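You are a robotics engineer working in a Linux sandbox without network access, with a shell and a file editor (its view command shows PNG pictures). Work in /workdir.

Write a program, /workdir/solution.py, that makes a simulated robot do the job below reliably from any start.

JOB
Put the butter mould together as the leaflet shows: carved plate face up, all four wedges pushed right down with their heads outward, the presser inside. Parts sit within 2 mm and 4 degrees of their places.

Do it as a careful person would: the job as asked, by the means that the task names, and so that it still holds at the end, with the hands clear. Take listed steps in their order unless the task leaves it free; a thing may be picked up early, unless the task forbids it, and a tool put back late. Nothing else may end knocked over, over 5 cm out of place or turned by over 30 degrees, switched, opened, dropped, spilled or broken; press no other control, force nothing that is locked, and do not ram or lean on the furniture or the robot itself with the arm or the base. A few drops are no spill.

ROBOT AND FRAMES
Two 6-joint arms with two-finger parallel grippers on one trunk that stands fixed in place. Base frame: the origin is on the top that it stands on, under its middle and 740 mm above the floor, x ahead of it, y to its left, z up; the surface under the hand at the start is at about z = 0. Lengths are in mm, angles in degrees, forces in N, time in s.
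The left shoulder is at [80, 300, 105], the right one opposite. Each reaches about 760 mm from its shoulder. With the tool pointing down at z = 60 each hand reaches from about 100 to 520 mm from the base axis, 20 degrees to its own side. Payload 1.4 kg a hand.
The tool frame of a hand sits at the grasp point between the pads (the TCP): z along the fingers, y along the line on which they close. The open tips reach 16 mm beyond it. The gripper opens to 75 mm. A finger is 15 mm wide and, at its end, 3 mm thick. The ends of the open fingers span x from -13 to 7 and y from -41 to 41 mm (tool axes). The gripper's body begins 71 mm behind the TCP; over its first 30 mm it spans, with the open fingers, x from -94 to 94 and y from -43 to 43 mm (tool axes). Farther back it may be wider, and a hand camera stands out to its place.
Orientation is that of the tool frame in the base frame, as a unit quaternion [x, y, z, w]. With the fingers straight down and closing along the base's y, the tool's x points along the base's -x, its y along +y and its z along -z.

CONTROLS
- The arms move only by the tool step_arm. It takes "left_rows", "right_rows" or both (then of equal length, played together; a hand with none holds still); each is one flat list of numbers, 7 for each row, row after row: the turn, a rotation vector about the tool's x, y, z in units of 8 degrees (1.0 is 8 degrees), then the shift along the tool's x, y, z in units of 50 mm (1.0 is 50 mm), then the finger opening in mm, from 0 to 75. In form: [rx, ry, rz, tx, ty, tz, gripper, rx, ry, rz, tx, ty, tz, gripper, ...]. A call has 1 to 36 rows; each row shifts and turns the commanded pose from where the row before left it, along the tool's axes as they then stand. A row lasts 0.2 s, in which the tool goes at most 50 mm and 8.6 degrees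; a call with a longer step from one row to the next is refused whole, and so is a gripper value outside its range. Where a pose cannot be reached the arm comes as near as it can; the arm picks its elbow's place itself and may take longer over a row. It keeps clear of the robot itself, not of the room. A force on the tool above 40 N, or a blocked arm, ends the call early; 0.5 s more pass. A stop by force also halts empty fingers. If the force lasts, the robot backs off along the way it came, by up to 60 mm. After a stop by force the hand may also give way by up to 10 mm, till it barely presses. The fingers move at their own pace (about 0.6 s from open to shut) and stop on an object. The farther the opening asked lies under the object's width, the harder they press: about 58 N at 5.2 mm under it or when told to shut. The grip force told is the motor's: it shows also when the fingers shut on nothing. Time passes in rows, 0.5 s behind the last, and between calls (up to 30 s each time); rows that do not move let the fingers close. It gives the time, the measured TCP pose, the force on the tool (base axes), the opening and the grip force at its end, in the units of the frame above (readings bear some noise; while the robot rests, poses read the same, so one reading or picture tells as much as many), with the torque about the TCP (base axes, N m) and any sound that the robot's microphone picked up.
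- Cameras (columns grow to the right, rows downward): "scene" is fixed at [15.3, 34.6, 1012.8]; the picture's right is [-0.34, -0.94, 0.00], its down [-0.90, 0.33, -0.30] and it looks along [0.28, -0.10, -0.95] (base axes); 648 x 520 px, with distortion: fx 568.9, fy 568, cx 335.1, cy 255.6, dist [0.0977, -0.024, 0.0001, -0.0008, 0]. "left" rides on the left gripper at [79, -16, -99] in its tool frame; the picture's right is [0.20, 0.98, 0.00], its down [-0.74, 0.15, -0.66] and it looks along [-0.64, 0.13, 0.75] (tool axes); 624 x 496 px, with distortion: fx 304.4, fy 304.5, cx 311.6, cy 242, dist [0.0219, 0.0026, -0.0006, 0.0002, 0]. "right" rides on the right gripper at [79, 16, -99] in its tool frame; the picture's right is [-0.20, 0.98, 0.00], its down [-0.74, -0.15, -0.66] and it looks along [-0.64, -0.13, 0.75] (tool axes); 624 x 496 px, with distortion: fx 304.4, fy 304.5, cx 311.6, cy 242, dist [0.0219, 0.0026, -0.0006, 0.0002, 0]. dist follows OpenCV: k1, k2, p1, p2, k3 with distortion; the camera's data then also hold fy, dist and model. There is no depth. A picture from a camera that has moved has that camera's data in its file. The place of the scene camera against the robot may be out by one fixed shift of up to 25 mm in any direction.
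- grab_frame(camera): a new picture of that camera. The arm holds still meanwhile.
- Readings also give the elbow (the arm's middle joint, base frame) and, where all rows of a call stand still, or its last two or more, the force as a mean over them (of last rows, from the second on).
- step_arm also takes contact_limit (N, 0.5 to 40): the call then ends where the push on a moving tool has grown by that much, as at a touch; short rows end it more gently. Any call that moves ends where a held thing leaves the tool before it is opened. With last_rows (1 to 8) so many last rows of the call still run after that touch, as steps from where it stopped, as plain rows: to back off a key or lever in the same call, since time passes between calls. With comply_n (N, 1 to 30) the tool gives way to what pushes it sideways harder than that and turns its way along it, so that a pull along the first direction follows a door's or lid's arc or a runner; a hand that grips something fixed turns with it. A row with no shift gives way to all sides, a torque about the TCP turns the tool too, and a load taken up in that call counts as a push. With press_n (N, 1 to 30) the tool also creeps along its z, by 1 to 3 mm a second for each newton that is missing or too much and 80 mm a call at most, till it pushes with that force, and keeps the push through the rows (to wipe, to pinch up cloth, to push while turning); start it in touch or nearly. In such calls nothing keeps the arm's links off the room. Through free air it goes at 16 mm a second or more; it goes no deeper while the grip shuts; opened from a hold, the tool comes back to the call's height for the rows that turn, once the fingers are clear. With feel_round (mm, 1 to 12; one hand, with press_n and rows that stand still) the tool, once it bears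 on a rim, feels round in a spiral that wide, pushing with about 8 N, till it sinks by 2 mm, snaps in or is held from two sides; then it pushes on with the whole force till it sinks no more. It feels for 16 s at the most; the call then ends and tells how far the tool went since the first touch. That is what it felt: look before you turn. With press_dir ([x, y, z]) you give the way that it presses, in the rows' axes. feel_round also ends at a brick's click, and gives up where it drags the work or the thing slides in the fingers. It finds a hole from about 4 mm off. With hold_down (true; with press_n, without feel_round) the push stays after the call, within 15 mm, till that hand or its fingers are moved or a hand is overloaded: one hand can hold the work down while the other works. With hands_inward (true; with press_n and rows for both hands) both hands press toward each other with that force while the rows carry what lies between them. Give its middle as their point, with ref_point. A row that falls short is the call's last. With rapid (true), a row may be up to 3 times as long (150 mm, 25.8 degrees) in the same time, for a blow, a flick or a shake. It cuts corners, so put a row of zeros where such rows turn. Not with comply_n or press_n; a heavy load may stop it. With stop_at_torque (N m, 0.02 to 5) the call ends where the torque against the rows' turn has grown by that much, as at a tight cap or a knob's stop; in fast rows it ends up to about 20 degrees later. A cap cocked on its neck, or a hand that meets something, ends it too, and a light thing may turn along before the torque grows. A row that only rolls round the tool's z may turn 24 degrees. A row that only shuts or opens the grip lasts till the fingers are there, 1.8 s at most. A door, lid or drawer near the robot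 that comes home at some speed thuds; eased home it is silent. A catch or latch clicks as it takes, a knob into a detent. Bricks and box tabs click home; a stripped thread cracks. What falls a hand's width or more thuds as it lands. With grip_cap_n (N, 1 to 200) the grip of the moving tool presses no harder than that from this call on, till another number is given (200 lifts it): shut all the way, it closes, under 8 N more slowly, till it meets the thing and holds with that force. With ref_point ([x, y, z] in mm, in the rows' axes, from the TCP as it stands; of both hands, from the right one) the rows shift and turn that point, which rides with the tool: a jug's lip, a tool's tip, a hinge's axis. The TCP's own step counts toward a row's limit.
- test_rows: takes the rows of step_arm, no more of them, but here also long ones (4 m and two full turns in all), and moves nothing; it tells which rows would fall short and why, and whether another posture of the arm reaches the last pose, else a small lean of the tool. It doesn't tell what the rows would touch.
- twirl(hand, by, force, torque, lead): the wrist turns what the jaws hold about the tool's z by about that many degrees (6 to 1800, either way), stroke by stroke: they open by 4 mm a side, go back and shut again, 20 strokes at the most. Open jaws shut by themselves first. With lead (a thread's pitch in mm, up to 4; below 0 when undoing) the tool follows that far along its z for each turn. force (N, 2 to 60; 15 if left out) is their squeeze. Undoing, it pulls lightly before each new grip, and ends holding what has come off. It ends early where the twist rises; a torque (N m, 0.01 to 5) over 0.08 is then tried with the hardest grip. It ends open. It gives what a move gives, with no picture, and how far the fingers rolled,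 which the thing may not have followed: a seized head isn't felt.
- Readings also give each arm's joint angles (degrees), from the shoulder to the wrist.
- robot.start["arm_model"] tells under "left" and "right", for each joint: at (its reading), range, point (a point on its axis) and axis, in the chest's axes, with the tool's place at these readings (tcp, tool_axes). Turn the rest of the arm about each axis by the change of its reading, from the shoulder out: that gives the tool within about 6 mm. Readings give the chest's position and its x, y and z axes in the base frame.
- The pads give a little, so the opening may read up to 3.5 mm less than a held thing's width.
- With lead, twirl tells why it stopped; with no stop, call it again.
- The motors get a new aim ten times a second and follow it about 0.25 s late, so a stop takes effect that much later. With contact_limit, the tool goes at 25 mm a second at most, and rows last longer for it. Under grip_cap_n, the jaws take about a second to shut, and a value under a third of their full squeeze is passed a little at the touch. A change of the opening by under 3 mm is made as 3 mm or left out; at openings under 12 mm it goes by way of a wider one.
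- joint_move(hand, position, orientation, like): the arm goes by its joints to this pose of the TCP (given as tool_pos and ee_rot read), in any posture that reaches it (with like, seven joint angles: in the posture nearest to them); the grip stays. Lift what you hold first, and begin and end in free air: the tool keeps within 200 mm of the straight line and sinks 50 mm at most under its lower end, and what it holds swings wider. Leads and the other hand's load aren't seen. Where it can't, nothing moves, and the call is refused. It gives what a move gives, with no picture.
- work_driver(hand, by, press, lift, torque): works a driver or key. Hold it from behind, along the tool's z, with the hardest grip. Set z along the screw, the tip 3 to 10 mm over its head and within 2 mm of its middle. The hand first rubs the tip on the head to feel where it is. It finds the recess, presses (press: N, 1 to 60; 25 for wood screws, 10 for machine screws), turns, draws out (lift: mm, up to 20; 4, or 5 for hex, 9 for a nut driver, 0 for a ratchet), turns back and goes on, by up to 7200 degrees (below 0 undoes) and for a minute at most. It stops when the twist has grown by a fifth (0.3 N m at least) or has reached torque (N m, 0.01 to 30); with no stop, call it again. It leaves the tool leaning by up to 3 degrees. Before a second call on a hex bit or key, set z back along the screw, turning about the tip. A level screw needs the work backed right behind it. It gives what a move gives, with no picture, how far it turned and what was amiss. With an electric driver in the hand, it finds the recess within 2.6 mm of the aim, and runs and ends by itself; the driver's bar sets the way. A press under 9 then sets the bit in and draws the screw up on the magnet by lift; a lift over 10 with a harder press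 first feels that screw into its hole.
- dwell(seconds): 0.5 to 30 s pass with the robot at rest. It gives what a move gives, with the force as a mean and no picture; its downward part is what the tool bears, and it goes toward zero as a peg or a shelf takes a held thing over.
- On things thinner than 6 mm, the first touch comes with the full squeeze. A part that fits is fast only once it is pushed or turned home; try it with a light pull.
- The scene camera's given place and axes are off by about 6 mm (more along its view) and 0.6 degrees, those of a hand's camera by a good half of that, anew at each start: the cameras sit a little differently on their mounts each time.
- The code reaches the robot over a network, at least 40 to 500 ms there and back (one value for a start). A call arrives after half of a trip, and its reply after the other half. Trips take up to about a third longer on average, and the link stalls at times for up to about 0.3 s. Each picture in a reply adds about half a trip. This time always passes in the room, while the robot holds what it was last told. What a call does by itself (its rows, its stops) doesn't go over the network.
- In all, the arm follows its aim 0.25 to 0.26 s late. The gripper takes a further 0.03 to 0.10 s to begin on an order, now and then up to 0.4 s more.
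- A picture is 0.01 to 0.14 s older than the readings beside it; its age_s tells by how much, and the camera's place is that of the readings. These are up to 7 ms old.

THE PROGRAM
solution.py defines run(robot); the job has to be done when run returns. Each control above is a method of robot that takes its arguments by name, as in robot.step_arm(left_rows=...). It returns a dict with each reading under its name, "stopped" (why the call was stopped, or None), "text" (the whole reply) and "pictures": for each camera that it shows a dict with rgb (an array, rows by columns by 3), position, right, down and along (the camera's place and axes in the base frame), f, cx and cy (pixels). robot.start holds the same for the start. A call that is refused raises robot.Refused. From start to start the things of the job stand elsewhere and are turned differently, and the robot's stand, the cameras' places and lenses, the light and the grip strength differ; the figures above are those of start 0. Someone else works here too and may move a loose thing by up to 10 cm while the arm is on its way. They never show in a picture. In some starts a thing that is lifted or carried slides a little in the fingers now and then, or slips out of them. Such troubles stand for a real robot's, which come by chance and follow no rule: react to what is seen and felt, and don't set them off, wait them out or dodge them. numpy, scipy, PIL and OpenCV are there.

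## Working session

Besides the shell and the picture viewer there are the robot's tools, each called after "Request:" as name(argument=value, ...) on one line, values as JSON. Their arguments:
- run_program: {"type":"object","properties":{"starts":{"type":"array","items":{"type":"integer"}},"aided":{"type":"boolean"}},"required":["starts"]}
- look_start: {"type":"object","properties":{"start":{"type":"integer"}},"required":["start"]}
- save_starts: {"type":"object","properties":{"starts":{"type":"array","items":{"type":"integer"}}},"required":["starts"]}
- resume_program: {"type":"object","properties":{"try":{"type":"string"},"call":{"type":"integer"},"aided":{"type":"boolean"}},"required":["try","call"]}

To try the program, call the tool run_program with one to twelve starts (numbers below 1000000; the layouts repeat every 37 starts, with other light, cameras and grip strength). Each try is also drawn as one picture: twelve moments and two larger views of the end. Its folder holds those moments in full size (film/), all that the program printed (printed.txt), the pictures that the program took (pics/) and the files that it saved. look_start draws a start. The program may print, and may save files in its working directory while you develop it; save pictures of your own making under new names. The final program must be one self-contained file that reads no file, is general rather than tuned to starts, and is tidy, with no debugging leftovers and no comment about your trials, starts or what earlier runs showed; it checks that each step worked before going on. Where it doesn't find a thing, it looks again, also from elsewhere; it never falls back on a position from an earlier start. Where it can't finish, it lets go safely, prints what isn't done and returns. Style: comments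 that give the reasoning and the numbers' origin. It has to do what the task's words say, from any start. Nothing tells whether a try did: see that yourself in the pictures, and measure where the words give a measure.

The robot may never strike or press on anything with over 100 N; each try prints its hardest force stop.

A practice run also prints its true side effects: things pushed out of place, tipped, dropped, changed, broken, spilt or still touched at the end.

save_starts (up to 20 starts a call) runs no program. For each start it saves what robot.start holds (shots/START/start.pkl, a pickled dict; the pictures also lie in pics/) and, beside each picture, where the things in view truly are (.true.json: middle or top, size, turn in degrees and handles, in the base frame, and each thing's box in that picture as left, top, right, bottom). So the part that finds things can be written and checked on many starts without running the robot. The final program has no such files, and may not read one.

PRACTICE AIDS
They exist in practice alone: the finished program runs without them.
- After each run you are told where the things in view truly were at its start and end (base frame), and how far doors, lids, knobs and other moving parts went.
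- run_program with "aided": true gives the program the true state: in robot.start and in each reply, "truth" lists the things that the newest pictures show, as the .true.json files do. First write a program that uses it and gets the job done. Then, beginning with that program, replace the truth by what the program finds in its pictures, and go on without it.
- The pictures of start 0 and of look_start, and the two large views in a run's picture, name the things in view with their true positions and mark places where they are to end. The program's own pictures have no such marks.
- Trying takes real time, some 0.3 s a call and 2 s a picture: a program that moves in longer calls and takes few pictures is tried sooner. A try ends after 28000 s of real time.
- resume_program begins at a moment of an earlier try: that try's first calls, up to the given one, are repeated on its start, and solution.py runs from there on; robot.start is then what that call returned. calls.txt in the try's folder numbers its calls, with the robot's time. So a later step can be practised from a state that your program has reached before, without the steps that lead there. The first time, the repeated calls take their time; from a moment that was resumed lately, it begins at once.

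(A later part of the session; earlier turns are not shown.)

```bash
cd /workdir && cat dev/src/50_hand.py dev/src/40_world.py && cat dev/build.py dev/drop.py
```

```text
# ---------------------------------------------------------------------------
# One arm. Poses outside this class are true poses; the robot's readings
# differ from them by joint offsets, which the pictures reveal.
# ---------------------------------------------------------------------------

# The readings are "mostly 2 to 6 degrees" off, most of it in the wrist.
OFFSET_SPREAD = np.array([1.0, 1.5, 2.0, 2.5, 2.5, 4.0])
# What the offsets leave unexplained: backlash and bending (mm, degrees).
SLACK_SPREAD = np.array([2.0, 2.0, 2.0, 0.7, 0.7, 0.7])
# A hand camera sits off its given place by a good half of 6 mm and 0.6 degrees.
MOUNT_SPREAD = np.array([2.0, 2.0, 4.0, 0.35, 0.35, 0.35])
# mm in a row of 0.2 s; the robot allows 50 mm and 8.6 degrees.
FAST, SLOW, CREEP = 42.0, 10.0, 2.5
MOST_TURN = 7.5
OVER = 34.0   # so far short of a grip, the fingertips are still clear of the part
# Degrees for each joint, a little more than its friction holds back; the signs
# make the joints' effects on the tool nearly cancel.
SHAKE = np.array([0.7, 1.1, -1.1, 1.0, -1.0, -0.8])
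DYING_AWAY = (-0.88, 0.72, -0.58, 0.47, -0.38, 0.28, -0.16, 0.0)


class Setback(Exception):
    """A step did not work; it may be tried again."""


def way_off(tool):
    """The direction nearest to straight up in which open fingers slide off what is between them."""
    return unit(np.array([0, 0, 1.001]) - tool[2, 1] * tool[:3, 1])


class Hand:
    def __init__(self, robot, side, belief):
        self.robot, self.side, self.belief, self.values = robot, side, belief, belief.values
        self.note(robot.start)
        self.aim, self.opening = self.q.copy(), 75.0
        self.load, self.load_gap = None, 0.0
        self.droop = np.zeros(6)   # how far the aim must lie beyond the joints, through weight
        self.q_seen = self.q.copy()
        self.lens = View(robot.start["pictures"][side])
        self.given_mount = inv(forward(side, self.q)) @ self.lens.given
        self.offsets, self.slack, self.mount = map(belief.enrol, (Offsets(), Unknown(), Unknown()))
        belief.declare(self.offsets, np.zeros(6), OFFSET_SPREAD)
        belief.declare(self.slack, np.eye(4), SLACK_SPREAD)
        belief.declare(self.mount, self.given_mount, MOUNT_SPREAD)
        # The offsets are such that the fingertips are only "some millimetres" off.
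        gain = belief.whiten([self.offsets])
        slopes = np.array([forward(side, self.q + 0.01 * column)[:3, 3] - forward(side, self.q)[:3, 3]
                           for column in gain[belief.slots[self.offsets]].T]).T / 0.01
        belief.absorb(gain, np.zeros(6), np.eye(6) + slopes.T @ slopes / 6.0 ** 2)

    def note(self, reply):
        read = shift(*reply[self.side + "_tool_pos"])
        read[:3, :3] = Rotation.from_quat(reply[self.side + "_ee_rot"]).as_matrix()
        self.q, self.gap = inverse(self.side, read)[0], reply[self.side + "_finger_gap"]

    def pose(self, values=None, q=None):
        values = values or self.values
        return forward(self.side, (self.q if q is None else q) + values[self.offsets]) @ values[self.slack]

    def camera(self, values=None):
        return self.pose(values) @ (values or self.values)[self.mount]

    def gripper(self, values=None):
        """The poses of the solids in GRIPPER."""
        return self.pose(values) @ [shift(y=-self.gap / 2), shift(y=self.gap / 2), np.eye(4)]

    def joints(self, tools):
        return inverse(self.side, tools @ inv(self.values[self.slack]), self.values[self.offsets])

    def points(self, opening):
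        """Points on the fingers, the body, the wrist motor and the camera, in the tool's frame."""
        return np.vstack([HAND_POINTS * (1, SIGN[self.side], 1),
                          *((FINGER_POINTS + (0, opening / 2, 0)) * (1, sign, 1) for sign in BOTH)])

    def picture(self):
        """A new picture; its place also tells how far the joints have crept since the last reading."""
        view = View(self.robot.grab_frame(camera=self.side)["pictures"][self.side])
        self.q = inverse(self.side, view.given @ inv(self.given_mount))[0]
        keep = 0.95 * np.exp(-np.abs(self.q - self.q_seen).max() / 50)
        self.values[self.slack] = pose_of(keep * vector_of(self.values[self.slack]))
        self.belief.fade(self.slack, keep, SLACK_SPREAD * np.sqrt(1 - keep ** 2))
        self.q_seen = self.q.copy()
        return view

    def play(self, aims):
        """Gives the joints these aims, one for each row."""
        for first in range(0, len(aims), 36):
            rows, before = [], self.aim
            for aim in aims[first:first + 36]:
                step = vector_of(inv(forward(self.side, self.aim)) @ forward(self.side, aim))
                rows += [*step[3:] / 8, *step[:3] / 50, self.opening]
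                self.aim = aim
            try:
                reply = self.robot.step_arm(**{self.side + "_rows": [float(x) for x in rows]})
            except self.robot.Refused as reason:
                self.aim = before
                raise Setback(str(reason)) from reason
            self.note(reply)
            short = [key for key in reply if "out of reach" in key]
            if reply["stopped"] or short:
                self.aim = self.q.copy()
            if self.load and self.gap < 0.6 * self.load_gap:
                part, self.load = self.load, None
                part.forget()
                # The stop comes about two rows after the slip.
                row = max(np.abs(np.array(aims) - self.q).max(1).argmin() - 2, 0)
                part.last_place += (self.pose(q=aims[row]) - self.pose())[:2, 3]
                raise Setback(f"the {part.kind} has slipped out of the fingers")
            if reply["stopped"] or short:
                raise Setback(reply["stopped"] or short[0])

    def follow(self, path, speed=FAST, shaking=False, settle=False):
        """Moves the joints along a closely sampled path, easing in and out.

        Friction leaves the tool up to 3 mm off its aim. A light shaking on the
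        way, or one that dies away at the end (settle), brings that to 0.4 mm.
        """
        path = np.vstack([self.aim, np.array(path) + self.droop])
        tools = [forward(self.side, q) for q in path]
        steps = np.array([vector_of(inv(a) @ b) for a, b in zip(tools, tools[1:])])
        lengths = np.maximum(np.linalg.norm(steps[:, :3], axis=1) / speed,
                             np.linalg.norm(steps[:, 3:], axis=1) / min(MOST_TURN, speed / 2))
        along = np.r_[0, np.cumsum(lengths + 1e-6)]
        for count in itertools.count(1):
            pace = np.minimum(np.minimum(np.arange(count) + 1, count - np.arange(count)) * SLOW / speed, 1)
            if pace.sum() >= along[-1]:
                break
        marks = np.cumsum(pace) / pace.sum() * along[-1]
        aims = np.array([np.interp(marks, along, column) for column in path.T]).T
        if shaking:
            aims[:-1] += 0.45 * np.outer((-1) ** np.arange(count - 1), SHAKE)
        if settle:
            aims = np.vstack([aims, aims[-1] + np.outer(DYING_AWAY, SHAKE)])
        self.play(np.clip(aims, LOWEST + 0.3, HIGHEST - 0.3))
        if settle:
            self.droop += 0.7 * (np.clip(self.aim - self.q, -2, 2) - self.droop)

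    def line(self, *goals):
        """The joints' path for straight moves of the tool through these poses."""
        path, here = [], self.pose(q=self.aim - self.droop)
        for goal in goals:
            step = vector_of(inv(here) @ goal)
            count = int(max(norm(step[:3]) / 8, norm(step[3:]) / 3)) + 1
            path += [here @ pose_of(step * k / count) for k in range(1, count + 1)]
            here = goal
        q, room = self.joints(np.array(path))
        if room.min() < -1:
            raise Setback("out of reach")
        return q

    def move(self, *goals, speed=SLOW, **how):
        self.follow(self.line(*goals), speed, **how)

    def grip(self, opening):
        self.opening = opening
        self.play([self.aim])

    def relax(self):
        """Takes the aim back to where the tool stands, so that it no longer pushes."""
        self.follow([self.q], SLOW)

    def lifted(self, tool, height):
        """The joints for the tool raised by so much, leaning outward as little as the arm's reach allows."""
        q, room = self.joints(tool)
        about = shift(*tool[:3, 3]) @ rz(q[0])
        first = min(height, OVER)
        leaning = shift(*first * way_off(tool)) @ shift(z=height - first) @ about @ LEANS @ inv(about) @ tool
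        joints, rooms = self.joints(leaning)
        good = np.flatnonzero(rooms > min(3.0, room - 0.5))
        return joints[good[0]] if len(good) else None

    def sink(self, tool, height, settle=False):
        """Comes down from above till the hand is that high over a pose."""
        above = norm((self.pose() - tool)[:3, 3])
        path = [self.lifted(tool, h) for h in np.linspace(above, height, int(abs(above - height) / 8) + 2)]
        if path[-1] is None:
            raise Setback("out of reach")
        self.follow([q for q in path if q is not None], 2 * SLOW, settle=settle)


LEANS = np.array([ry(-angle) for angle in np.arange(0, 75, 0.5)])

# ---------------------------------------------------------------------------
# What is known: the arms' errors and the things' places, in one Kalman filter
# ---------------------------------------------------------------------------


class Unknown:
    """Six numbers that pictures correct. This one is a pose, corrected in its own frame."""

    def moved(self, value, delta):
        return value @ pose_of(delta)


class Offsets(Unknown):
    def moved(self, value, delta):
        return value + delta


class Thing(Unknown):
    """A thing with its pose in its parent's frame: the table (None), another thing or a hand."""

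    def __init__(self, kind, values):
        self.kind, self.solid, self.values = kind, SHAPES[kind], values
        self.parent, self.seat, self.grip = None, None, None
        self.last_place = None   # where to look first when it has gone
        self.taken_from = None   # where it stood when it was first taken
        self.home = None         # the holder in which it last stood, and its pose there

    @property
    def root(self):
        return self.parent.root if isinstance(self.parent, Thing) else self

    @property
    def known(self):
        return self.root in self.values

    @property
    def held(self):
        return isinstance(self.parent, Hand)

    @property
    def fallen(self):
        return self.pose()[2, 2] < 0.95   # leaning by more than the 18 degrees that a slot allows

    def moved(self, value, delta):
        # A held thing shifts and turns about the pads, and a loose one on the table.
        if self.held:
            return pose_of(delta) @ value
        if self.parent is None:
            return shift(*value[:3, 3]) @ pose_of(delta) @ shift(*-value[:3, 3]) @ value
        return value @ pose_of(delta)

    def pose(self, values=None):
        values = values or self.values
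        return values[self] if self.parent is None else self.parent.pose(values) @ values[self]

    def forget(self):
        self.last_place = self.pose()[:2, 3]
        self.parent = self.seat = None
        del self.values[self]


class Belief:
    """The values of all unknowns, and their joint covariance."""

    def __init__(self):
        self.values, self.slots, self.covariance = {}, {}, np.zeros((0, 0))

    def enrol(self, key):
        self.slots[key] = len(self.covariance) + np.arange(6)
        self.covariance = np.pad(self.covariance, (0, 6))
        return key

    def declare(self, key, value, spread):
        """Starts afresh with this value, give or take spread."""
        self.values[key] = value
        self.fade(key, 0.0, spread)

    def fade(self, key, keep, spread):
        """Keeps that share of the unknown's error and adds new doubt to it."""
        slot = self.slots[key]
        self.covariance[slot] *= keep
        self.covariance[:, slot] *= keep
        self.covariance[slot, slot] += np.square(spread)

    def loosen(self, key, spread):
        self.fade(key, 1.0, spread)

    def whiten(self, keys):
        """A matrix that turns independent unit errors in these keys into errors of all unknowns."""
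        slots = np.concatenate([self.slots[key] for key in keys])
        variances, axes = np.linalg.eigh(self.covariance[np.ix_(slots, slots)])
        counts = variances > 1e-4
        return self.covariance[:, slots] @ (axes[:, counts] / np.sqrt(variances[counts]))

    def tried(self, keys, delta):
        return {**self.values, **{key: key.moved(self.values[key], delta[self.slots[key]]) for key in keys}}

    def absorb(self, gain, x, information):
        self.values.update(self.tried(list(self.values), gain @ x))
        self.covariance -= gain @ (np.eye(len(x)) - np.linalg.inv(information)) @ gain.T

    def state(self):
        return dict(self.values), self.covariance.copy()

    def restore(self, state):
        self.values.clear()
        self.values.update(state[0])
        self.covariance = state[1].copy()
import glob,sys
s=''.join(open(f).read()+'\n' for f in sorted(glob.glob('/workdir/dev/src/*.py'))).rstrip('\n')+'\n'
while '\n\n\n\n' in s: s=s.replace('\n\n\n\n','\n\n\n')
for f in sys.argv[1:]: s+=open('/workdir/dev/'+f+'.py').read()
compile(s,'solution.py','exec')
open('/workdir/solution.py','w').write(s)

# ===== drop experiment =====
def snapshot(bench):
    keys = list(bench.belief.slots)
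    return dict(values=[bench.values.get(k) for k in keys], cov=bench.belief.covariance.copy(),
        parents=[bench.things.index(t.parent) if t.parent in bench.things else None for t in bench.things],
        seated=[t.seat is not None for t in bench.things], hands=[(h.q.copy(), h.q_seen.copy(), h.gap) for h in bench.hands], start={k:v for k,v in bench.robot.start.items()})
def drop(bench, plan, rng, n):
    take(bench, plan); hand, part = plan.hand, plan.part
    if 'park' not in DBG: bench.park(bench.other(hand))
    row = rng.choice([1,2,2,3,3,4,4,5,7])
    play0 = Hand.play; got = []
    hand.play = lambda aims, **o: got.extend(aims)
    bench.cross(hand, bench.way_up(hand, plan.tool(shift(*plan.seat.hover)))[-1]); del hand.play
    aims = got[:row+5]; rows = []; hand.load = None
    for k, aim in enumerate(aims):
        step = vector_of(inv(forward(hand.side, hand.aim)) @ forward(hand.side, aim))
        rows += [*step[3:] / 8, *step[:3] / 50, 0 if k < row else hand.load_gap + 5]; hand.aim = aim
    hand.opening = hand.load_gap + 5
    reply = bench.robot.step_arm(**{hand.side + "_rows": [float(x) for x in rows]}); hand.note(reply)
    if reply['stopped']: hand.aim = hand.q.copy()
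    T = hand.pose(q=aims[min(row, len(aims)-1)]) @ bench.values[part]
    part.forget(); site = apply(T, part.solid.middle)[:2]
    out = dict(kind=part.kind, index=bench.things.index(part), row=row, release=T, site=site, state=snapshot(bench), pics=[]); used = []
    for k in range(4):
        h = bench.view_point(site, 300, 25, used)
        if not h: break
        reply = bench.robot.grab_frame(camera=h.side); pic = reply['pictures'][h.side]
        out['pics'].append((h.side, h.gap, pic, reply.get('truth'))); used.append(h.camera())
    pickle.dump(out, open('drop%d.pkl'%n,'wb')); print('DROP', part.kind, row, T[:3,3])
def _run(robot):
    bench = Bench(robot); seed = int(abs(sum(t['centre'][0]*7+t['centre'][1] for t in robot.start['truth']))); rng = np.random.default_rng(seed)
    bench.search(bench.things); steps = mould_seats(bench.board); n = 0
    k = rng.integers(4); order = [1,1,2,2]
    for i in range(k+1):
        seats = steps[order[i]]; parts = bench.all(seats[0].kind)
        plan = next_plan(bench, [p for p in parts if not p.seat], [s for s in seats if all(s is not p.seat for p in parts)])
        if i < k: carry(bench, plan)
        else: drop(bench, plan, rng, 0)
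    for n, kind in enumerate(('wedge', 'presser' if seed % 2 else 'plate'), 1):
        try:
            parts = bench.all(kind); seats = [s for s in steps if s[0].kind == kind][0]
            plan = next_plan(bench, parts, seats)
            if plan.part.kind == 'block':
                c = taking(bench, parts[1]); plan = cheapest(bench, parts[1], table_seat(parts[1], shift(300, 0)), c[None])
            drop(bench, plan, rng, n)
        except Setback as e: print('SKIP', kind, e); recover(bench, None)
```

```bash
cd /workdir && cat dev/src/60_bench.py && cat dev/debug.py
```

```text
# ---------------------------------------------------------------------------
# The bench: two hands, the things, looking at them and getting past them
# ---------------------------------------------------------------------------

STOCK = {"board": 1, "plate": 1, "side": 2, "end": 2, "wedge": 4, "presser": 1, "block": 1, "rack": 1}
PARKED = np.array([40.0, -30.0, 95.0, 85.0, 0.0, 0.0])  # folded over its foot and swung aside (left arm)
# The leaflet and the walls stand beyond the work, so no hand swings about farther out than this.
AHEAD, ASIDE = 490.0, 640.0
# Shares of a thing's edges that are found where they are expected. A right
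# pose gives about 0.85, and a wrong one seldom more than 0.4.
SURE, GOOD, SEEN = 0.9, 0.72, 0.58
# More doubt to try where a thing may have been nudged, sit askew on its seat, or have slid between the pads.
NUDGED = [np.array([8, 8, 0, 0, 0, 3])]
ASKEW = [np.array([4, 4, 6, 5, 5, 4])]
SLID = [np.array([3, 0.3, 3, 0.5, 4, 0.5]), np.array([10, 0.5, 10, 1, 15, 1])]
# The fingers fill a picture's lower middle, so what is looked at goes above or beside them (degrees, cost).
AIMS = [(21, 0, 0), (14, 25, 6), (14, -25, 6), (28, 0, 12)]
# The middle of the work space first, then all round it.
SURVEY = [(330, 300), (330, -300), (330, 0), (300, 560), (260, -520), (520, 150), (520, -150), (160, 0),
          (500, 450), (480, -450), (720, 0)]


def flat(mm, degrees):
    """The doubt about a thing that lies on something level."""
    return np.array([mm, mm, 0, 0, 0, degrees])


def parked(hand):
    return PARKED * [SIGN[hand.side], 1, 1, 1, 1, 1]


def trespasses(hand, points):
    """Whether points of a hand come where the other arm parks."""
    return bool(np.any((points[:, 0] < 275) & (SIGN[hand.side] * points[:, 1] < -250)))


def in_free_air(hand, points):
    return points[:, 0].max() < AHEAD and np.abs(points[:, 1]).max() < ASIDE and STAND.depth(points).min() > 15 \
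        and not trespasses(hand, points)


class ThingFit(Fit):
    """The fit of some things, or else of the fingers, to a picture of a hand's camera."""

    def __init__(self, view, hand, fitted=(), around=()):
        self.belief, self.things = hand.belief, [*fitted, *(thing for thing in around if thing not in fitted)]
        hands = list(dict.fromkeys([hand, *(thing.parent for thing in self.things if thing.held)]))
        keys = [hand.mount, *dict.fromkeys([*fitted, *(thing.root for thing in fitted)])]
        keys += [key for h in hands for key in (h.offsets, h.slack) if fitted]
        self.gain = self.belief.whiten(keys)
        items = [Item(thing.solid, thing in fitted) for thing in self.things]
        items += [Item(solid, not fitted and solid is not BODY, False, 1.2) for _ in hands for solid in GRIPPER]

        def poses_of(x):
            values = self.belief.tried(keys, self.gain @ x)
            poses = [thing.pose(values) for thing in self.things] + [T for h in hands for T in h.gripper(values)]
            return [inv(hand.camera(values)) @ poses]

        super().__init__([view], items, poses_of, self.gain.shape[1])

    def tally(self, things=None):
        """How many edge points of these things, or of all, were found, and how many are in sight."""
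        chosen = slice(None) if things is None else [self.things.index(thing) for thing in things]
        return self.found[chosen].sum(), self.count[chosen].sum()

    def share(self, things=None):
        found, count = self.tally(things)
        return found / max(count, 1)

    def merit(self):
        found, count = self.tally()
        return found - (count - found)

    def accept(self):
        self.belief.absorb(self.gain, self.x, self.information)


class Bench:
    def __init__(self, robot):
        self.robot, self.belief = robot, Belief()
        self.values = self.belief.values
        self.hands = [Hand(robot, side, self.belief) for side in SIGN]
        self.things = [self.belief.enrol(Thing(kind, self.values)) for kind, n in STOCK.items() for _ in range(n)]
        self.board, self.block, self.rack = (self.all(kind)[0] for kind in ("board", "block", "rack"))
        self.surveyed = False
        for part, pose in zip(self.all("side") + self.all("end"), PLACES_IN_RACK):
            self.put(part, self.rack, pose, np.array([2, 0.7, 0.2, 1, 0.1, 0.5]))
        for part, pose in zip(self.all("wedge"), PLACES_IN_BLOCK):
            self.put(part, self.block, pose, np.array([1, 0.5, 0.5, 1, 1.5, 1.5]))
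        for hand in self.hands:
            # The open fingers' outlines show how the camera sits on the hand.
            fit = ThingFit(hand.lens, hand).search().polish()
            if fit.share() > SEEN:
                fit.accept()

    def all(self, kind):
        return [thing for thing in self.things if thing.kind == kind]

    def group(self, head):
        """A thing with all that stands in or on it."""
        return [thing for thing in self.things if head in (thing, thing.parent)]

    def put(self, thing, parent, pose, spread):
        thing.parent = parent
        if isinstance(parent, Thing):
            thing.home = parent, pose
        self.belief.declare(thing, pose, spread)

    # -- looking ------------------------------------------------------------

    def in_view(self, view, hand):
        eye = inv(hand.camera())
        found = []
        for thing in self.things:
            if thing.known:
                points = apply(eye @ thing.pose(), thing.solid.points[::5])
                if np.any((points[:, 2] > 30) & view.shows(view.project(points), -30)):
                    found.append(thing)
        return found

    def look(self, hand, doubtful=(), view=None, patient=False):
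        """Takes a picture and corrects what is known.

        Returns for each thing whether it is where it was expected, as far as the
        picture tells. A loose thing that plainly is not, is forgotten, unless the look is patient.
        """
        view = view or hand.picture()
        things, groups, verdicts = self.in_view(view, hand), {}, {}
        for thing in things:
            groups.setdefault(thing if thing in doubtful else thing.root, []).append(thing)
        for head in groups:
            if head.root is head:
                self.belief.loosen(head, np.full(6, 0.15) if head.held else flat(0.2, 0.05))

        def note(fit, head):
            for thing in groups[head]:
                found, count = fit.tally([thing])
                if count >= 25 and not 0.3 < found / count < 0.5:
                    verdicts[thing] = bool(found / count >= 0.5)
            found, count = fit.tally(groups[head])
            verdicts.pop(head, None)
            if count >= (25 if fit.share(groups[head]) > SEEN else 50):
                verdicts[head] = bool(fit.share(groups[head]) > SEEN)

        # What stands where it was shows where the camera is; the rest is then sought one by one.
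        steady = [head for head in groups if not head.held and head not in doubtful]
        while steady:
            fit = ThingFit(view, hand, [thing for head in steady for thing in groups[head]], things).search().polish()
            poor = [head for head in steady if fit.share(groups[head]) < GOOD and fit.tally(groups[head])[1] >= 10]
            if not poor:
                if fit.tally()[0] >= 25:
                    fit.accept()
                    for head in steady:
                        note(fit, head)
                break
            steady = [head for head in steady if head not in poor]
        for head in sorted(groups, key=lambda thing: thing.root is not thing or thing.held):
            if head not in steady:
                note(self.follow_up(view, hand, head, groups[head], things), head)
        for head in groups:
            if head.parent is None and verdicts.get(head) is False and not patient:
                head.forget()
        return verdicts

    def follow_up(self, view, hand, head, group, things):
        """Fits a group where it is expected, then with more doubt; that must fit clearly better to count."""
        before, best = self.belief.state(), None
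        for doubt in [np.zeros(6), *(SLID if head.held else ASKEW if head.parent else NUDGED)]:
            self.belief.restore(before)
            self.belief.loosen(head, doubt)
            fit = ThingFit(view, hand, group, things).search()
            fit = (fit.search(6) if doubt.any() else fit).polish()
            if best is None or fit.merit() > best.merit() + max(20, 0.15 * best.tally()[1]):
                best, state = fit, self.belief.state()
            if best.share() > SURE or best.tally()[1] < 25:
                break
        self.belief.restore(before)
        if best.share() > SEEN and best.tally()[1] >= 25:
            self.belief.restore(state)
            best.accept()
        return best

    def sight(self, hand, q, thing):
        """How many edge points of a thing and its parts a hand would see from these joint angles."""
        now, hand.q = hand.q, q
        fit = ThingFit(hand.lens, hand, self.group(thing), self.group(hand.load))
        edges, hand.q = Edges(hand.lens, fit.items, fit.poses[0], 3), now
        return len(edges.points)

    # -- searching ----------------------------------------------------------

    def missing(self):
        return [thing for thing in self.things if thing.root is thing and not thing.known]

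    def view_point(self, point, distance, slant=0, used=()):
        """Brings a camera to look at a point from about that far and that slant, unlike the cameras in used.

        Returns its hand, if one can.
        """
        ways = np.array(list(itertools.product(range(0, 360, 30), range(0, 65, 10), range(0, 360, 20),
                                               (0.85, 1.0, 1.3, 1.7, 2.2))))
        eyes = np.tile(np.eye(4), (len(ways), 1, 1))
        eyes[:, :3, :3] = Rotation.from_euler("ZYZ", ways[:, :3], degrees=True).as_matrix()
        eyes[:, :3, 3] = (*point, 30) + eyes[:, :3, 2] * distance * ways[:, 3:]
        alike = sum(np.exp(15 * (eyes[:, :3, 2] @ unit(camera[:3, 3] - (*point, 30)) - 1)) for camera in used)
        options = []
        for hand, (up, aside, penalty) in itertools.product([hand for hand in self.hands if not hand.load], AIMS):
            tools = eyes @ DOWN @ inv(self.values[hand.mount] @ rx(up) @ ry(aside))
            joints, rooms = hand.joints(tools)
            costs = (np.abs(ways[:, 1] - slant) + 60 * np.abs(ways[:, 3] - 1) + np.abs(joints[:, 4:]).sum(1) / 15
                     + norm(point - foot_of(hand.side)[:2]) / 15 + 100 * alike + penalty)
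            options += [(costs[k], hand, tools[k], joints[k]) for k in np.flatnonzero(rooms > 4)]
        points, safe = {hand: self.moving_points(hand) for hand in self.hands}, self.safe_height()
        for _, hand, tool, q in sorted(options, key=lambda option: option[0]):
            there = apply(tool, points[hand])
            if there[:, 2].min() > safe and in_free_air(hand, there):
                self.park(self.other(hand))
                hand.opening = 0.0
                self.cross(hand, q, settle=True)
                return hand
        return None

    def likely_places(self, view, hand, low=(120, -700), high=(820, 780)):
        """(score, thing, pose) for the missing things in a picture of a hand or of the scene, the best first."""
        if hand:
            self.look(hand, view=view)
            known = ThingFit(view, hand, around=self.in_view(view, hand))
            wood = WoodMap(view, hand.camera(), known.items, known.poses[0], low, high)
        else:
            # The scene camera may be out by 25 mm, so the known things get a wide berth.
            known = [thing for thing in self.things if thing.known]
            wood = WoodMap(view, view.given, [Item(thing.solid, grow=15.0) for thing in known],
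                           [inv(view.given) @ thing.pose() for thing in known], low, high)
        places = []
        for root in self.missing():
            group = self.group(root)
            for rest in RESTS[root.kind]:
                poses = [thing.pose({**self.values, root: rest}) for thing in group]
                places += [(score, root, pose @ rest)
                           for score, pose in wood.places([thing.solid for thing in group], poses, 4)]
        return sorted(places, key=lambda place: -place[0])

    def identify(self, point, size, slant):
        """Looks closely at a point and takes the missing thing that fits best there, if any does."""
        hand = self.view_point(point, 210 + 1.4 * size, slant)
        if not hand:
            return
        view = hand.picture()
        places = self.likely_places(view, hand, point - 70, point + 70)
        before, best, state = self.belief.state(), None, None
        for score, root, pose in places:
            if score > max(1.35, places[0][0] - 0.3) and root.kind not in TOPPLING:
                # Till the arm's errors are known, the place may be some centimetres off.
                self.belief.declare(root, pose, flat(40, 8))
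                things = self.in_view(view, hand)
                fit = ThingFit(view, hand, [thing for thing in things if thing.root is root], things)
                fit.search(12).search(6).search(3).polish()
                # Plate and presser have the same outline, but only the plate is carved.
                right_kind = root.kind not in ("plate", "presser") or \
                    looks_carved(view, fit.poses[0][0]) == (root.kind == "plate")
                if right_kind and fit.share() > GOOD and (best is None or fit.merit() > best.merit()):
                    best, state = fit, self.belief.state()
                self.belief.restore(before)
        if best:
            self.belief.restore(state)
            best.accept()

    def hunt(self, point):
        """Looks at a point from four sides, and finds the parts that have fallen or been knocked askew there."""
        shots = []
        for _ in range(4):
            if hand := self.view_point(point, 300, 25, [shot.camera for shot in shots]):
                view = hand.picture()
                self.look(hand, view=view, patient=True)
                shots.append(Shot(view, hand.camera(), hand.gripper()))
        if len(shots) > 1:
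            self.sort_out(shots, point)

    def sort_out(self, shots, point):
        """Tries the lost parts where they last stood and where the shots' edges suggest, and takes the best fits."""
        def around(*but):
            return [thing for thing in self.obstacles(but) if norm(thing.pose()[:2, 3] - point) < 300]

        def has_room(part, pose):
            # The block's shape lacks its slots.
            ignore = [self.block] if part.kind == "wedge" and pose[2, 2] > 0.97 else []
            core = apply(pose, part.solid.core)
            return self.clearance(core, ignore, 0.0) > -2 and core[:, 2].min() > -4

        for part in around():
            if part.kind not in HOLDERS and norm(part.pose()[:2, 3] - point) < 130:
                fit = StereoFit(shots, part.solid, part.pose(), around(part))
< truncated lines 294-332 >
...(rest)
            if lowest < 5 and spot[2, 2] > 0.995:
                level = rz(yaw_of(spot)) @ rest
                level[:2, 3] += (middle - apply(level, part.solid.middle))[:2]
                return self.put(part, None, level, flat(2, 2))
        return self.put(part, None, shift(z=-lowest * (lowest < 5)) @ pose, np.full(6, 1.5))

    def search(self, wanted):
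        """Finds those of the wanted things whose places are not known.

        A part that was lost is hunted for where it was last. Then the scene camera, and the hands from here
        and there, give leads. A thing in full view scores about 1.8; a second round, from lower down, takes
        up weaker leads.
        """
        points = [thing.last_place for thing in self.missing() if thing.last_place is not None]
        for slant, enough, kinds in ((0, 1.6, TOPPLING), (30, 1.42, (*TOPPLING, "plate", "presser"))):
            for thing in wanted:
                if not thing.known and thing.root.kind in kinds and thing.last_place is not None:
                    self.hunt(thing.last_place)
            for point in [None, *points, *np.array(SURVEY)]:
                if all(thing.known for thing in wanted):
                    return
                tried = []
                for score, root, pose in self.leads(point, slant):
                    lead = apply(pose, root.solid.middle)[:2]
                    if score > enough and not root.known and all(norm(lead - other) > 80 for other in tried) \
                            and self.clearance(np.array([[*lead, 5]])) > 5:
                        tried.append(lead)
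                        if root.kind in TOPPLING:
                            self.hunt(lead)
                        else:
                            self.identify(lead, root.solid.radius, slant + 25)
        for thing in wanted:
            if not thing.known:
                raise Setback(f"the {thing.root.kind} is nowhere to be seen")

    def leads(self, point, slant):
        """Likely places round a point, or all over the table as the scene camera shows it."""
        if point is None:
            for hand in self.hands:
                self.park(hand)
            return self.likely_places(View(self.robot.grab_frame(camera="scene")["pictures"]["scene"]), None)
        hand = self.view_point(point, 400, slant)
        return self.likely_places(hand.picture(), hand) if hand else []

    # -- keeping clear ------------------------------------------------------

    def other(self, hand):
        return self.hands[hand is self.hands[0]]

    def obstacles(self, ignore=()):
        return [thing for thing in self.things if thing.known and not thing.root.held and thing not in ignore]

    def clearance(self, points, ignore=(), far=40.0):
        """The least distance of points from the things that are not held, up to far."""
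        least = far
        for solid, pose in [(STAND, np.eye(4)), *((thing.solid, thing.pose()) for thing in self.obstacles(ignore))]:
            local = apply(inv(pose), points)
            near = local[np.all((local > solid.corners.min(0) - least) & (local < solid.corners.max(0) + least), -1)]
            if len(near):
                least = min(least, solid.depth(near).min())
        return least

    def safe_height(self):
        """20 mm over the tallest thing; a seated wedge, at 95 mm, is taller than any loose part."""
        return 20 + max([95, *(apply(thing.pose(), thing.solid.corners)[:, 2].max() for thing in self.obstacles())])

    def moving_points(self, hand):
        """Points on a hand and on what it carries, in the tool's frame."""
        carried = self.group(hand.load) if hand.load else []
        return np.vstack([hand.points(hand.gap if hand.load else max(hand.gap, hand.opening))]
                         + [apply(inv(hand.pose()) @ thing.pose(), thing.solid.points[::3]) for thing in carried])

    def way_up(self, hand, tool):
        """The joints' path straight up from a pose, till the hand and its load are over everything."""
        path, points, safe = [], self.moving_points(hand), self.safe_height()
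        for height in np.arange(0, 400, 8.0):
            q = hand.lifted(tool, height)
            if q is None:
                break
            path.append(q)
            if apply(hand.pose(q=q), points)[:, 2].min() > safe:
                break
        if not path:
            raise Setback("out of reach")
        return path

    def cross(self, hand, goal, settle=False):
        """Lifts the hand and takes it to these joint angles, folding the arm as far as a safe swing needs."""
        up, points, safe = self.way_up(hand, hand.pose()), self.moving_points(hand), self.safe_height()
        start = up[-1]
        short = np.abs(goal - start).max() < 12
        for fold in np.arange(0, 1.01, 0.1):
            a, b = (q + fold * (PARKED - q) * [0, 1, 1, 1, 0, 0] for q in (start, goal))
            swept = np.vstack([apply(hand.pose(q=q), points) for q in np.linspace(a, b, 12)])
            if short or (swept[:, 2].min() > safe - 5 and in_free_air(hand, swept)):
                break
        legs = [np.linspace(p, q, int(np.abs(q - p).max() / 3) + 2) for p, q in ((start, a), (a, b), (b, goal))]
        hand.follow(np.vstack([up, *legs]), settle=settle)

    def park(self, hand):
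        if np.abs(hand.q - parked(hand)).max() > 5:
            self.cross(hand, parked(hand))

    def go_above(self, hand, tool):
        """Takes the hand to a safe height over a pose, with the other one out of its way."""
        self.park(self.other(hand))
        self.cross(hand, self.way_up(hand, tool)[-1], settle=True)

# ===== development only =====
import pickle, sys, time, traceback
import warnings; warnings.simplefilter('ignore')
np.set_printoptions(suppress=True, precision=2, linewidth=170)
DBG = dict(n=0, fits=[], log=[], t0=time.time())
def overlay_all(view, fits, z=1.5, gamma=.75):
    im = (255*(np.clip(view.rgb[:,:,::-1],0,255)/255.)**gamma).astype(np.uint8)
    im = cv2.resize(im,None,fx=z,fy=z,interpolation=cv2.INTER_CUBIC)
    for fit in fits:
        e = Edges(view, fit.items, fit._poses, 3)
        if not len(e.pixels): continue
        o,w = edge_peaks(*e.strength(view,3),3); m = (w*np.exp(-.5*(o/.7)**2)).max(1)
        for (u,v),mm,b in zip((e.pixels+.5)*z-.5,m,e.bare):
            cv2.circle(im,(int(u*8),int(v*8)),5,((0,255,0) if b else (255,255,0)) if mm>.15 else (0,0,255),-1,cv2.LINE_AA,3)
    return np.ascontiguousarray(im[::-1,::-1])
_polish = Fit.polish
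def polish(self,*a,**k):
    _polish(self,*a,**k); self._poses = self.poses[0]; DBG['fits'].append(self); return self
Fit.polish = polish
_accept = ThingFit.accept
def accept(self):
    self._ok = True; _accept(self)
ThingFit.accept = accept
_picture = Hand.picture
def picture(self):
    DBG['view'] = _picture(self); return DBG['view']
Hand.picture = picture
def describe(f): return ('' if hasattr(f,'_ok') else 'REJ ')+' '.join('%s %d/%.2f'%(t.kind[:3],c,s/c) for t,i,c,s in zip(f.things,f.items,f.count,f.found) if i.fitted and c)
def record(self, hand, tag, t0):
    n = DBG['n']; DBG['n'] += 1
    print('  %s %d %s call %d (%.1fs) %s'%(tag,n,hand.side[0],DBG.get('calls',0),time.process_time()-t0,' | '.join(describe(f) for f in DBG['fits'][-9:])))
    fits = [f for f in DBG['fits'] if hasattr(f,'_ok')]
    done = {t for f in fits for t,i in zip(f.things,f.items) if i.fitted}
    for f in DBG['fits'][::-1]:
        ts = {t for t,i in zip(f.things,f.items) if i.fitted}
        if not ts & done and (tag=='look' or not fits): fits.append(f); done |= ts
    cv2.imwrite('look%03d.jpg'%n, overlay_all(DBG['view'], fits), [1,80])
    V = self.belief.values
    DBG['log'].append(dict(n=n, side=hand.side, call=DBG.get('calls',0), pic=DBG.get('pic'), q=hand.q.copy(), gap=hand.gap, camera=hand.camera(), mount=V[hand.mount], offsets=V[hand.offsets],
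        things=[(t.kind, t.pose(), t.held) for t in self.things if t.known], truth=DBG.get('truth')))
    DBG['fits'] = []
_look = Bench.look
def look(self, hand, *a, **k):
    DBG['fits'] = []; t0 = time.process_time()
    seen = _look(self, hand, *a, **k); DBG['hand'] = hand
    record(self, hand, 'look', t0); return seen
Bench.look = look
_identify = Bench.identify
def identify(self, *a):
    t0 = time.process_time(); _identify(self, *a); record(self, DBG['hand'], 'IDENT', t0)
Bench.identify = identify
_likely = Bench.likely_places
def likely(self, *a):
    t0 = time.process_time(); p = _likely(self, *a)
    print('   places (%.1fs)'%(time.process_time()-t0), ' '.join('%s %.2f (%d,%d,%d)'%(t.kind[:3],s,*T[:2,3],yaw_of(T)) for s,t,T in p[:8])); return p
Bench.likely_places = likely
_carved = looks_carved
def looks_carved(view, pose):
    points = apply(pose, grid(-42, 42, -22, 22, 11, 11, 2)); size = int(16 * view.focal[0] / norm(pose[:3, 3])) | 1; light = view.rgb.sum(-1)
    darker = light / (cv2.morphologyEx(light, cv2.MORPH_CLOSE, np.ones((size, size))) + 1)
    print('   carved %.2f'%np.mean(sample(darker, view.project(points)[None]) < 0.82)); return _carved(view, pose)
_forget = Thing.forget
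def forget(thing): print('FORGET', now(), thing.kind, thing.pose()[:3,3]); _forget(thing)
Thing.forget = forget
class Spy:
    def __init__(s, robot): s.r = robot; s.start = robot.start; s.Refused = robot.Refused
    def __getattr__(s, name):
        f = getattr(s.r, name)
        def call(**k):
            r = f(**k); DBG['calls'] = DBG.get('calls',0)+1
            if name == 'grab_frame': DBG['pic'] = {a:b for a,b in r['pictures'][k['camera']].items() if a!='rgb'}
            else: DBG['reply'] = r
            if r.get('truth'): DBG['truth'] = r['truth']
            if r.get('stopped'): print('   STOPPED', DBG['calls'], r['stopped'])
            for key in r:
                if 'sound' in key or 'hear' in key: print('   SOUND', DBG['calls'], key, r[key])
            return r
        return call
def truth_pose(t):
    n=t['name'];c=t['centre'];T=shift(c[0],c[1],t['foot_top_z'][0])@rz(t['yaw'])
    k={'mould board':'board','carved plate':'plate','mould side':'side','arched mould end':'end','wedge':'wedge','butter presser':'presser','wedge block':'block','drying rack':'rack','butter mould leaflet':'leaflet'}[n]
    if k=='end': T=T@rz(90)
    if k=='wedge': T=T@shift(-10)
    return k,T
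def force(hand): return np.array(DBG['reply'][hand.side+'_wrist_force'])
def truth_survey(bench, truth):
    P = dict(truth_pose(t) for t in truth)
    for k in ('board','plate','presser','block','rack'): bench.put(bench.all(k)[0], None, P[k], flat(2,1))
def traced(name, before=None, after=None):
    f = globals()[name]
    def g(*a, **k):
        if before: before(*a, **k)
        r = f(*a, **k)
        if after: after(r, *a, **k)
        return r
    globals()[name] = g
def now(): return 'c%d t%.0f'%(DBG.get('calls',0), DBG.get('reply',{}).get('t',0))
def tell_plan(p, bench, *a):
    if isinstance(p, Handover): return print('HANDOVER', now(), p.part.kind, 'to', p.hand.side, 'width', p.grip.width, vector_of(p.grip.pose), 'at', vector_of(p.pose), 'cost %.1f'%p.cost)
    if not p.seat: return print('PICK', now(), p.part.kind, p.hand.side, 'width', p.grip.width, vector_of(p.grip.pose), 'lean %.0f'%np.degrees(np.arccos(-(p.part.pose()@p.grip.pose)[2,2])), 'from', p.part.pose()[:3,3], 'cost %.1f'%p.cost)
    print('PLAN', now(), p.part.kind, p.hand.side, 'lean %.0f'%np.degrees(np.arccos(-p.grip.pose[2,2])), 'tipped' if p.grip.reach is not p.grip else '', 'width', p.grip.width, 'from', p.part.pose()[:3,3], 'to', 'board' if p.seat.holder else 'table', p.pose[:3,3], 'cost %.1f'%p.cost)
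_lay = Bench.lay
def lay(self, part, T):
    _lay(self, part, T); print('LAID', now(), part.kind, part.parent and part.parent.kind, apply(part.pose(), part.solid.middle).round(), 'tilt %.0f'%np.degrees(np.arccos(np.clip(part.pose()[2,2],-1,1))))
Bench.lay = lay
_sort = Bench.sort_out
def sort_out(self, shots, point):
    t0 = time.process_time(); DBG['stereo'] = []; _sort(self, shots, point); DBG['fits'] = []
    print('  HUNT', now(), point, len(shots), '(%.0fs)'%(time.process_time()-t0), ' '.join(DBG['stereo'][:24]))
Bench.sort_out = sort_out
_stereo = StereoFit.__init__
def stereo(self, shots, solid, *a):
    _stereo(self, shots, solid, *a); DBG.setdefault('stereo',[]).append('%s %d/%.2f'%([k for k in SHAPES if SHAPES[k] is solid][0][:3], self.count[0], self.share))
StereoFit.__init__ = stereo
traced('next_plan', after=tell_plan)
traced('close_on', after=lambda r,b,h,p,g: print('  grasped gap %.1f'%h.gap, 'err', vector_of(p.values[p]@g.pose)))
traced('hand_over', after=lambda r,b,p: print('  handed', now(), 'err', vector_of(p.part.values[p.part]@p.grip.pose)))
traced('take', after=lambda r,b,p: print('  lifted', now(), 'err', vector_of(p.part.values[p.part]@p.grip.pose)))
traced('bring', after=lambda r,b,p: print('  brought', now(), p.miss()-np.r_[p.seat.gate,0,0,0], 'inhand', vector_of(p.part.values[p.part]@p.grip.pose)))
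traced('rub', before=lambda p,s,r: print('rub', p.part.kind, r, 'z %.1f'%p.miss()[2]), after=lambda _,p,s,r: print('  circled', p.miss(), force(p.hand)))
for _n in ('lower_in','slide_on','set_down'): traced(_n, after=lambda r,b,p: print('  down', now(), p.miss(), force(p.hand)))
traced('size_up', after=lambda r,b,h,t,tool: print('  sized up', now(), b.sight(h,b.way_up(h,tool)[-1],t)))
traced('recover', before=lambda b,p: print('SETBACK', now(), sys.exc_info()[1]))
traced('push_home', before=lambda b,w,f: print('PLAN push', f, now()))
_follow = Hand.follow
DBG['moves'] = []
def follow(self, path, speed=FAST, shaking=False, settle=False):
    q0, d0 = self.q.copy(), self.droop.copy()
    _follow(self, path, speed, shaking, settle)
    DBG['moves'].append(dict(side=self.side, call=DBG['calls'], q0=q0, want=np.array(path[-1]), droop=d0, aim=self.aim.copy(), q=self.q.copy(), settle=settle, shaking=shaking, speed=speed, load=self.load and self.load.kind, who=sys._getframe(1).f_code.co_name+' '+sys._getframe(2).f_code.co_name, force=force(self)))
Hand.follow = follow
_miss = Plan.miss
def miss(self):
    m = _miss(self); who = sys._getframe(1).f_code.co_name
    if (who != 'done' or sys._getframe(2).f_code.co_name == 'release') and who in ('done','push_home','slide_on','lower_in','push','feel_for_middle') and LINES[-1] != '    %s %s'%(who, m): print('    %s %s'%(who, m))
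    return m
Plan.miss = miss
_run = run
_print = print
LINES = []
def print(*a): LINES.append(' '.join(str(x) for x in a))
def run(robot):
    try: _run(Spy(robot))
    except Exception as e: print(' ', traceback.format_exc()); print('CRASH', repr(e))
    finally:
        print('END', now(), 'real %.0f'%(time.time()-DBG['t0']))
        pickle.dump(DBG['log'], open('log.pkl','wb')); pickle.dump(DBG['moves'], open('moves.pkl','wb')); open('debug.txt','w').write('\n'.join(LINES)+'\n')
        _print(' / '.join(l.strip()[:60] for l in LINES if l[:1] != ' ' and not l.startswith('PLAN'))[-330:])
```

```bash
cd /workdir && sed -n 290,335p dev/src/60_bench.py && python3 dev/build.py debug && wc -l solution.py
```

```text
        for part in around():
            if part.kind not in HOLDERS and norm(part.pose()[:2, 3] - point) < 130:
                fit = StereoFit(shots, part.solid, part.pose(), around(part))
                if fit.count[0] > 100 and (fit.share < SEEN or not part.solid.covers(part.pose(), fit.pose, 4)):
                    part.forget()
        while lost := [part for part in self.missing() if part.kind not in HOLDERS and part.last_place is not None]:
            fits = []
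            for part in {part.kind: part for part in lost}.values():
                poses = [like.home[0].pose() @ like.home[1] for like in lost
                         if like.kind == part.kind and like.home and like.home[0].known]
                for pose in EdgeSpace(shots, around(), point, part.kind == "wedge").poses(part.solid)[:400]:
                    if len(poses) < 12 and not any(part.solid.covers(other, pose, 5) for other in poses) \
                            and has_room(part, pose):
                        poses.append(pose)
                fits += [(StereoFit(shots, part.solid, pose, around()), part) for pose in poses]
            fits = [(fit, part) for fit, part in fits
                    if fit.share > (SEEN + GOOD) / 2 and fit.count[0] > 100 and has_room(part, fit.pose)]
            if not fits:
                return
            fit, part = max(fits, key=lambda pair: pair[0].merit)
            self.lay(part, self.right_way_up(part, fit.pose, shots))

    @staticmethod
    def right_way_up(part, pose, shots):
        """A side or the plate has the same outline upside down."""
        if part.kind not in ("side", "plate"):
            return pose
        # A side that has toppled has its foot nearer to where it stood.
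        flip = shift(*part.solid.middle) @ rx(180) @ shift(*-part.solid.middle)
        up, down = sorted((pose, pose @ flip), key=lambda T: norm(T[:2, 3] - part.last_place) - 200 * T[2, 2])
        blank = part.kind == "plate" and not any(looks_carved(shot.view, inv(shot.camera) @ up) for shot in shots)
        return down if blank else up

    def lay(self, part, pose):
        """Takes a part to be at about this pose: in or on a holder, flat on the table, or leaning."""
        middle, lowest = apply(pose, part.solid.middle), apply(pose, part.solid.corners)[:, 2].min()
        for holder in self.obstacles():
            over = apply(inv(holder.pose()), middle)
            if holder.kind in HOLDERS and holder.solid.depth(np.array([*over[:2], 2])) < 0:
                return self.put(part, holder, inv(holder.pose()) @ pose, np.full(6, 1.5))
        for rest, half in itertools.product(RESTS[part.kind], (0,) if part.kind == "wedge" else (0, 180)):
            spot = pose @ rz(half) @ inv(rest)
            if lowest < 5 and spot[2, 2] > 0.995:
                level = rz(yaw_of(spot)) @ rest
                level[:2, 3] += (middle - apply(level, part.solid.middle))[:2]
2414 solution.py
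```

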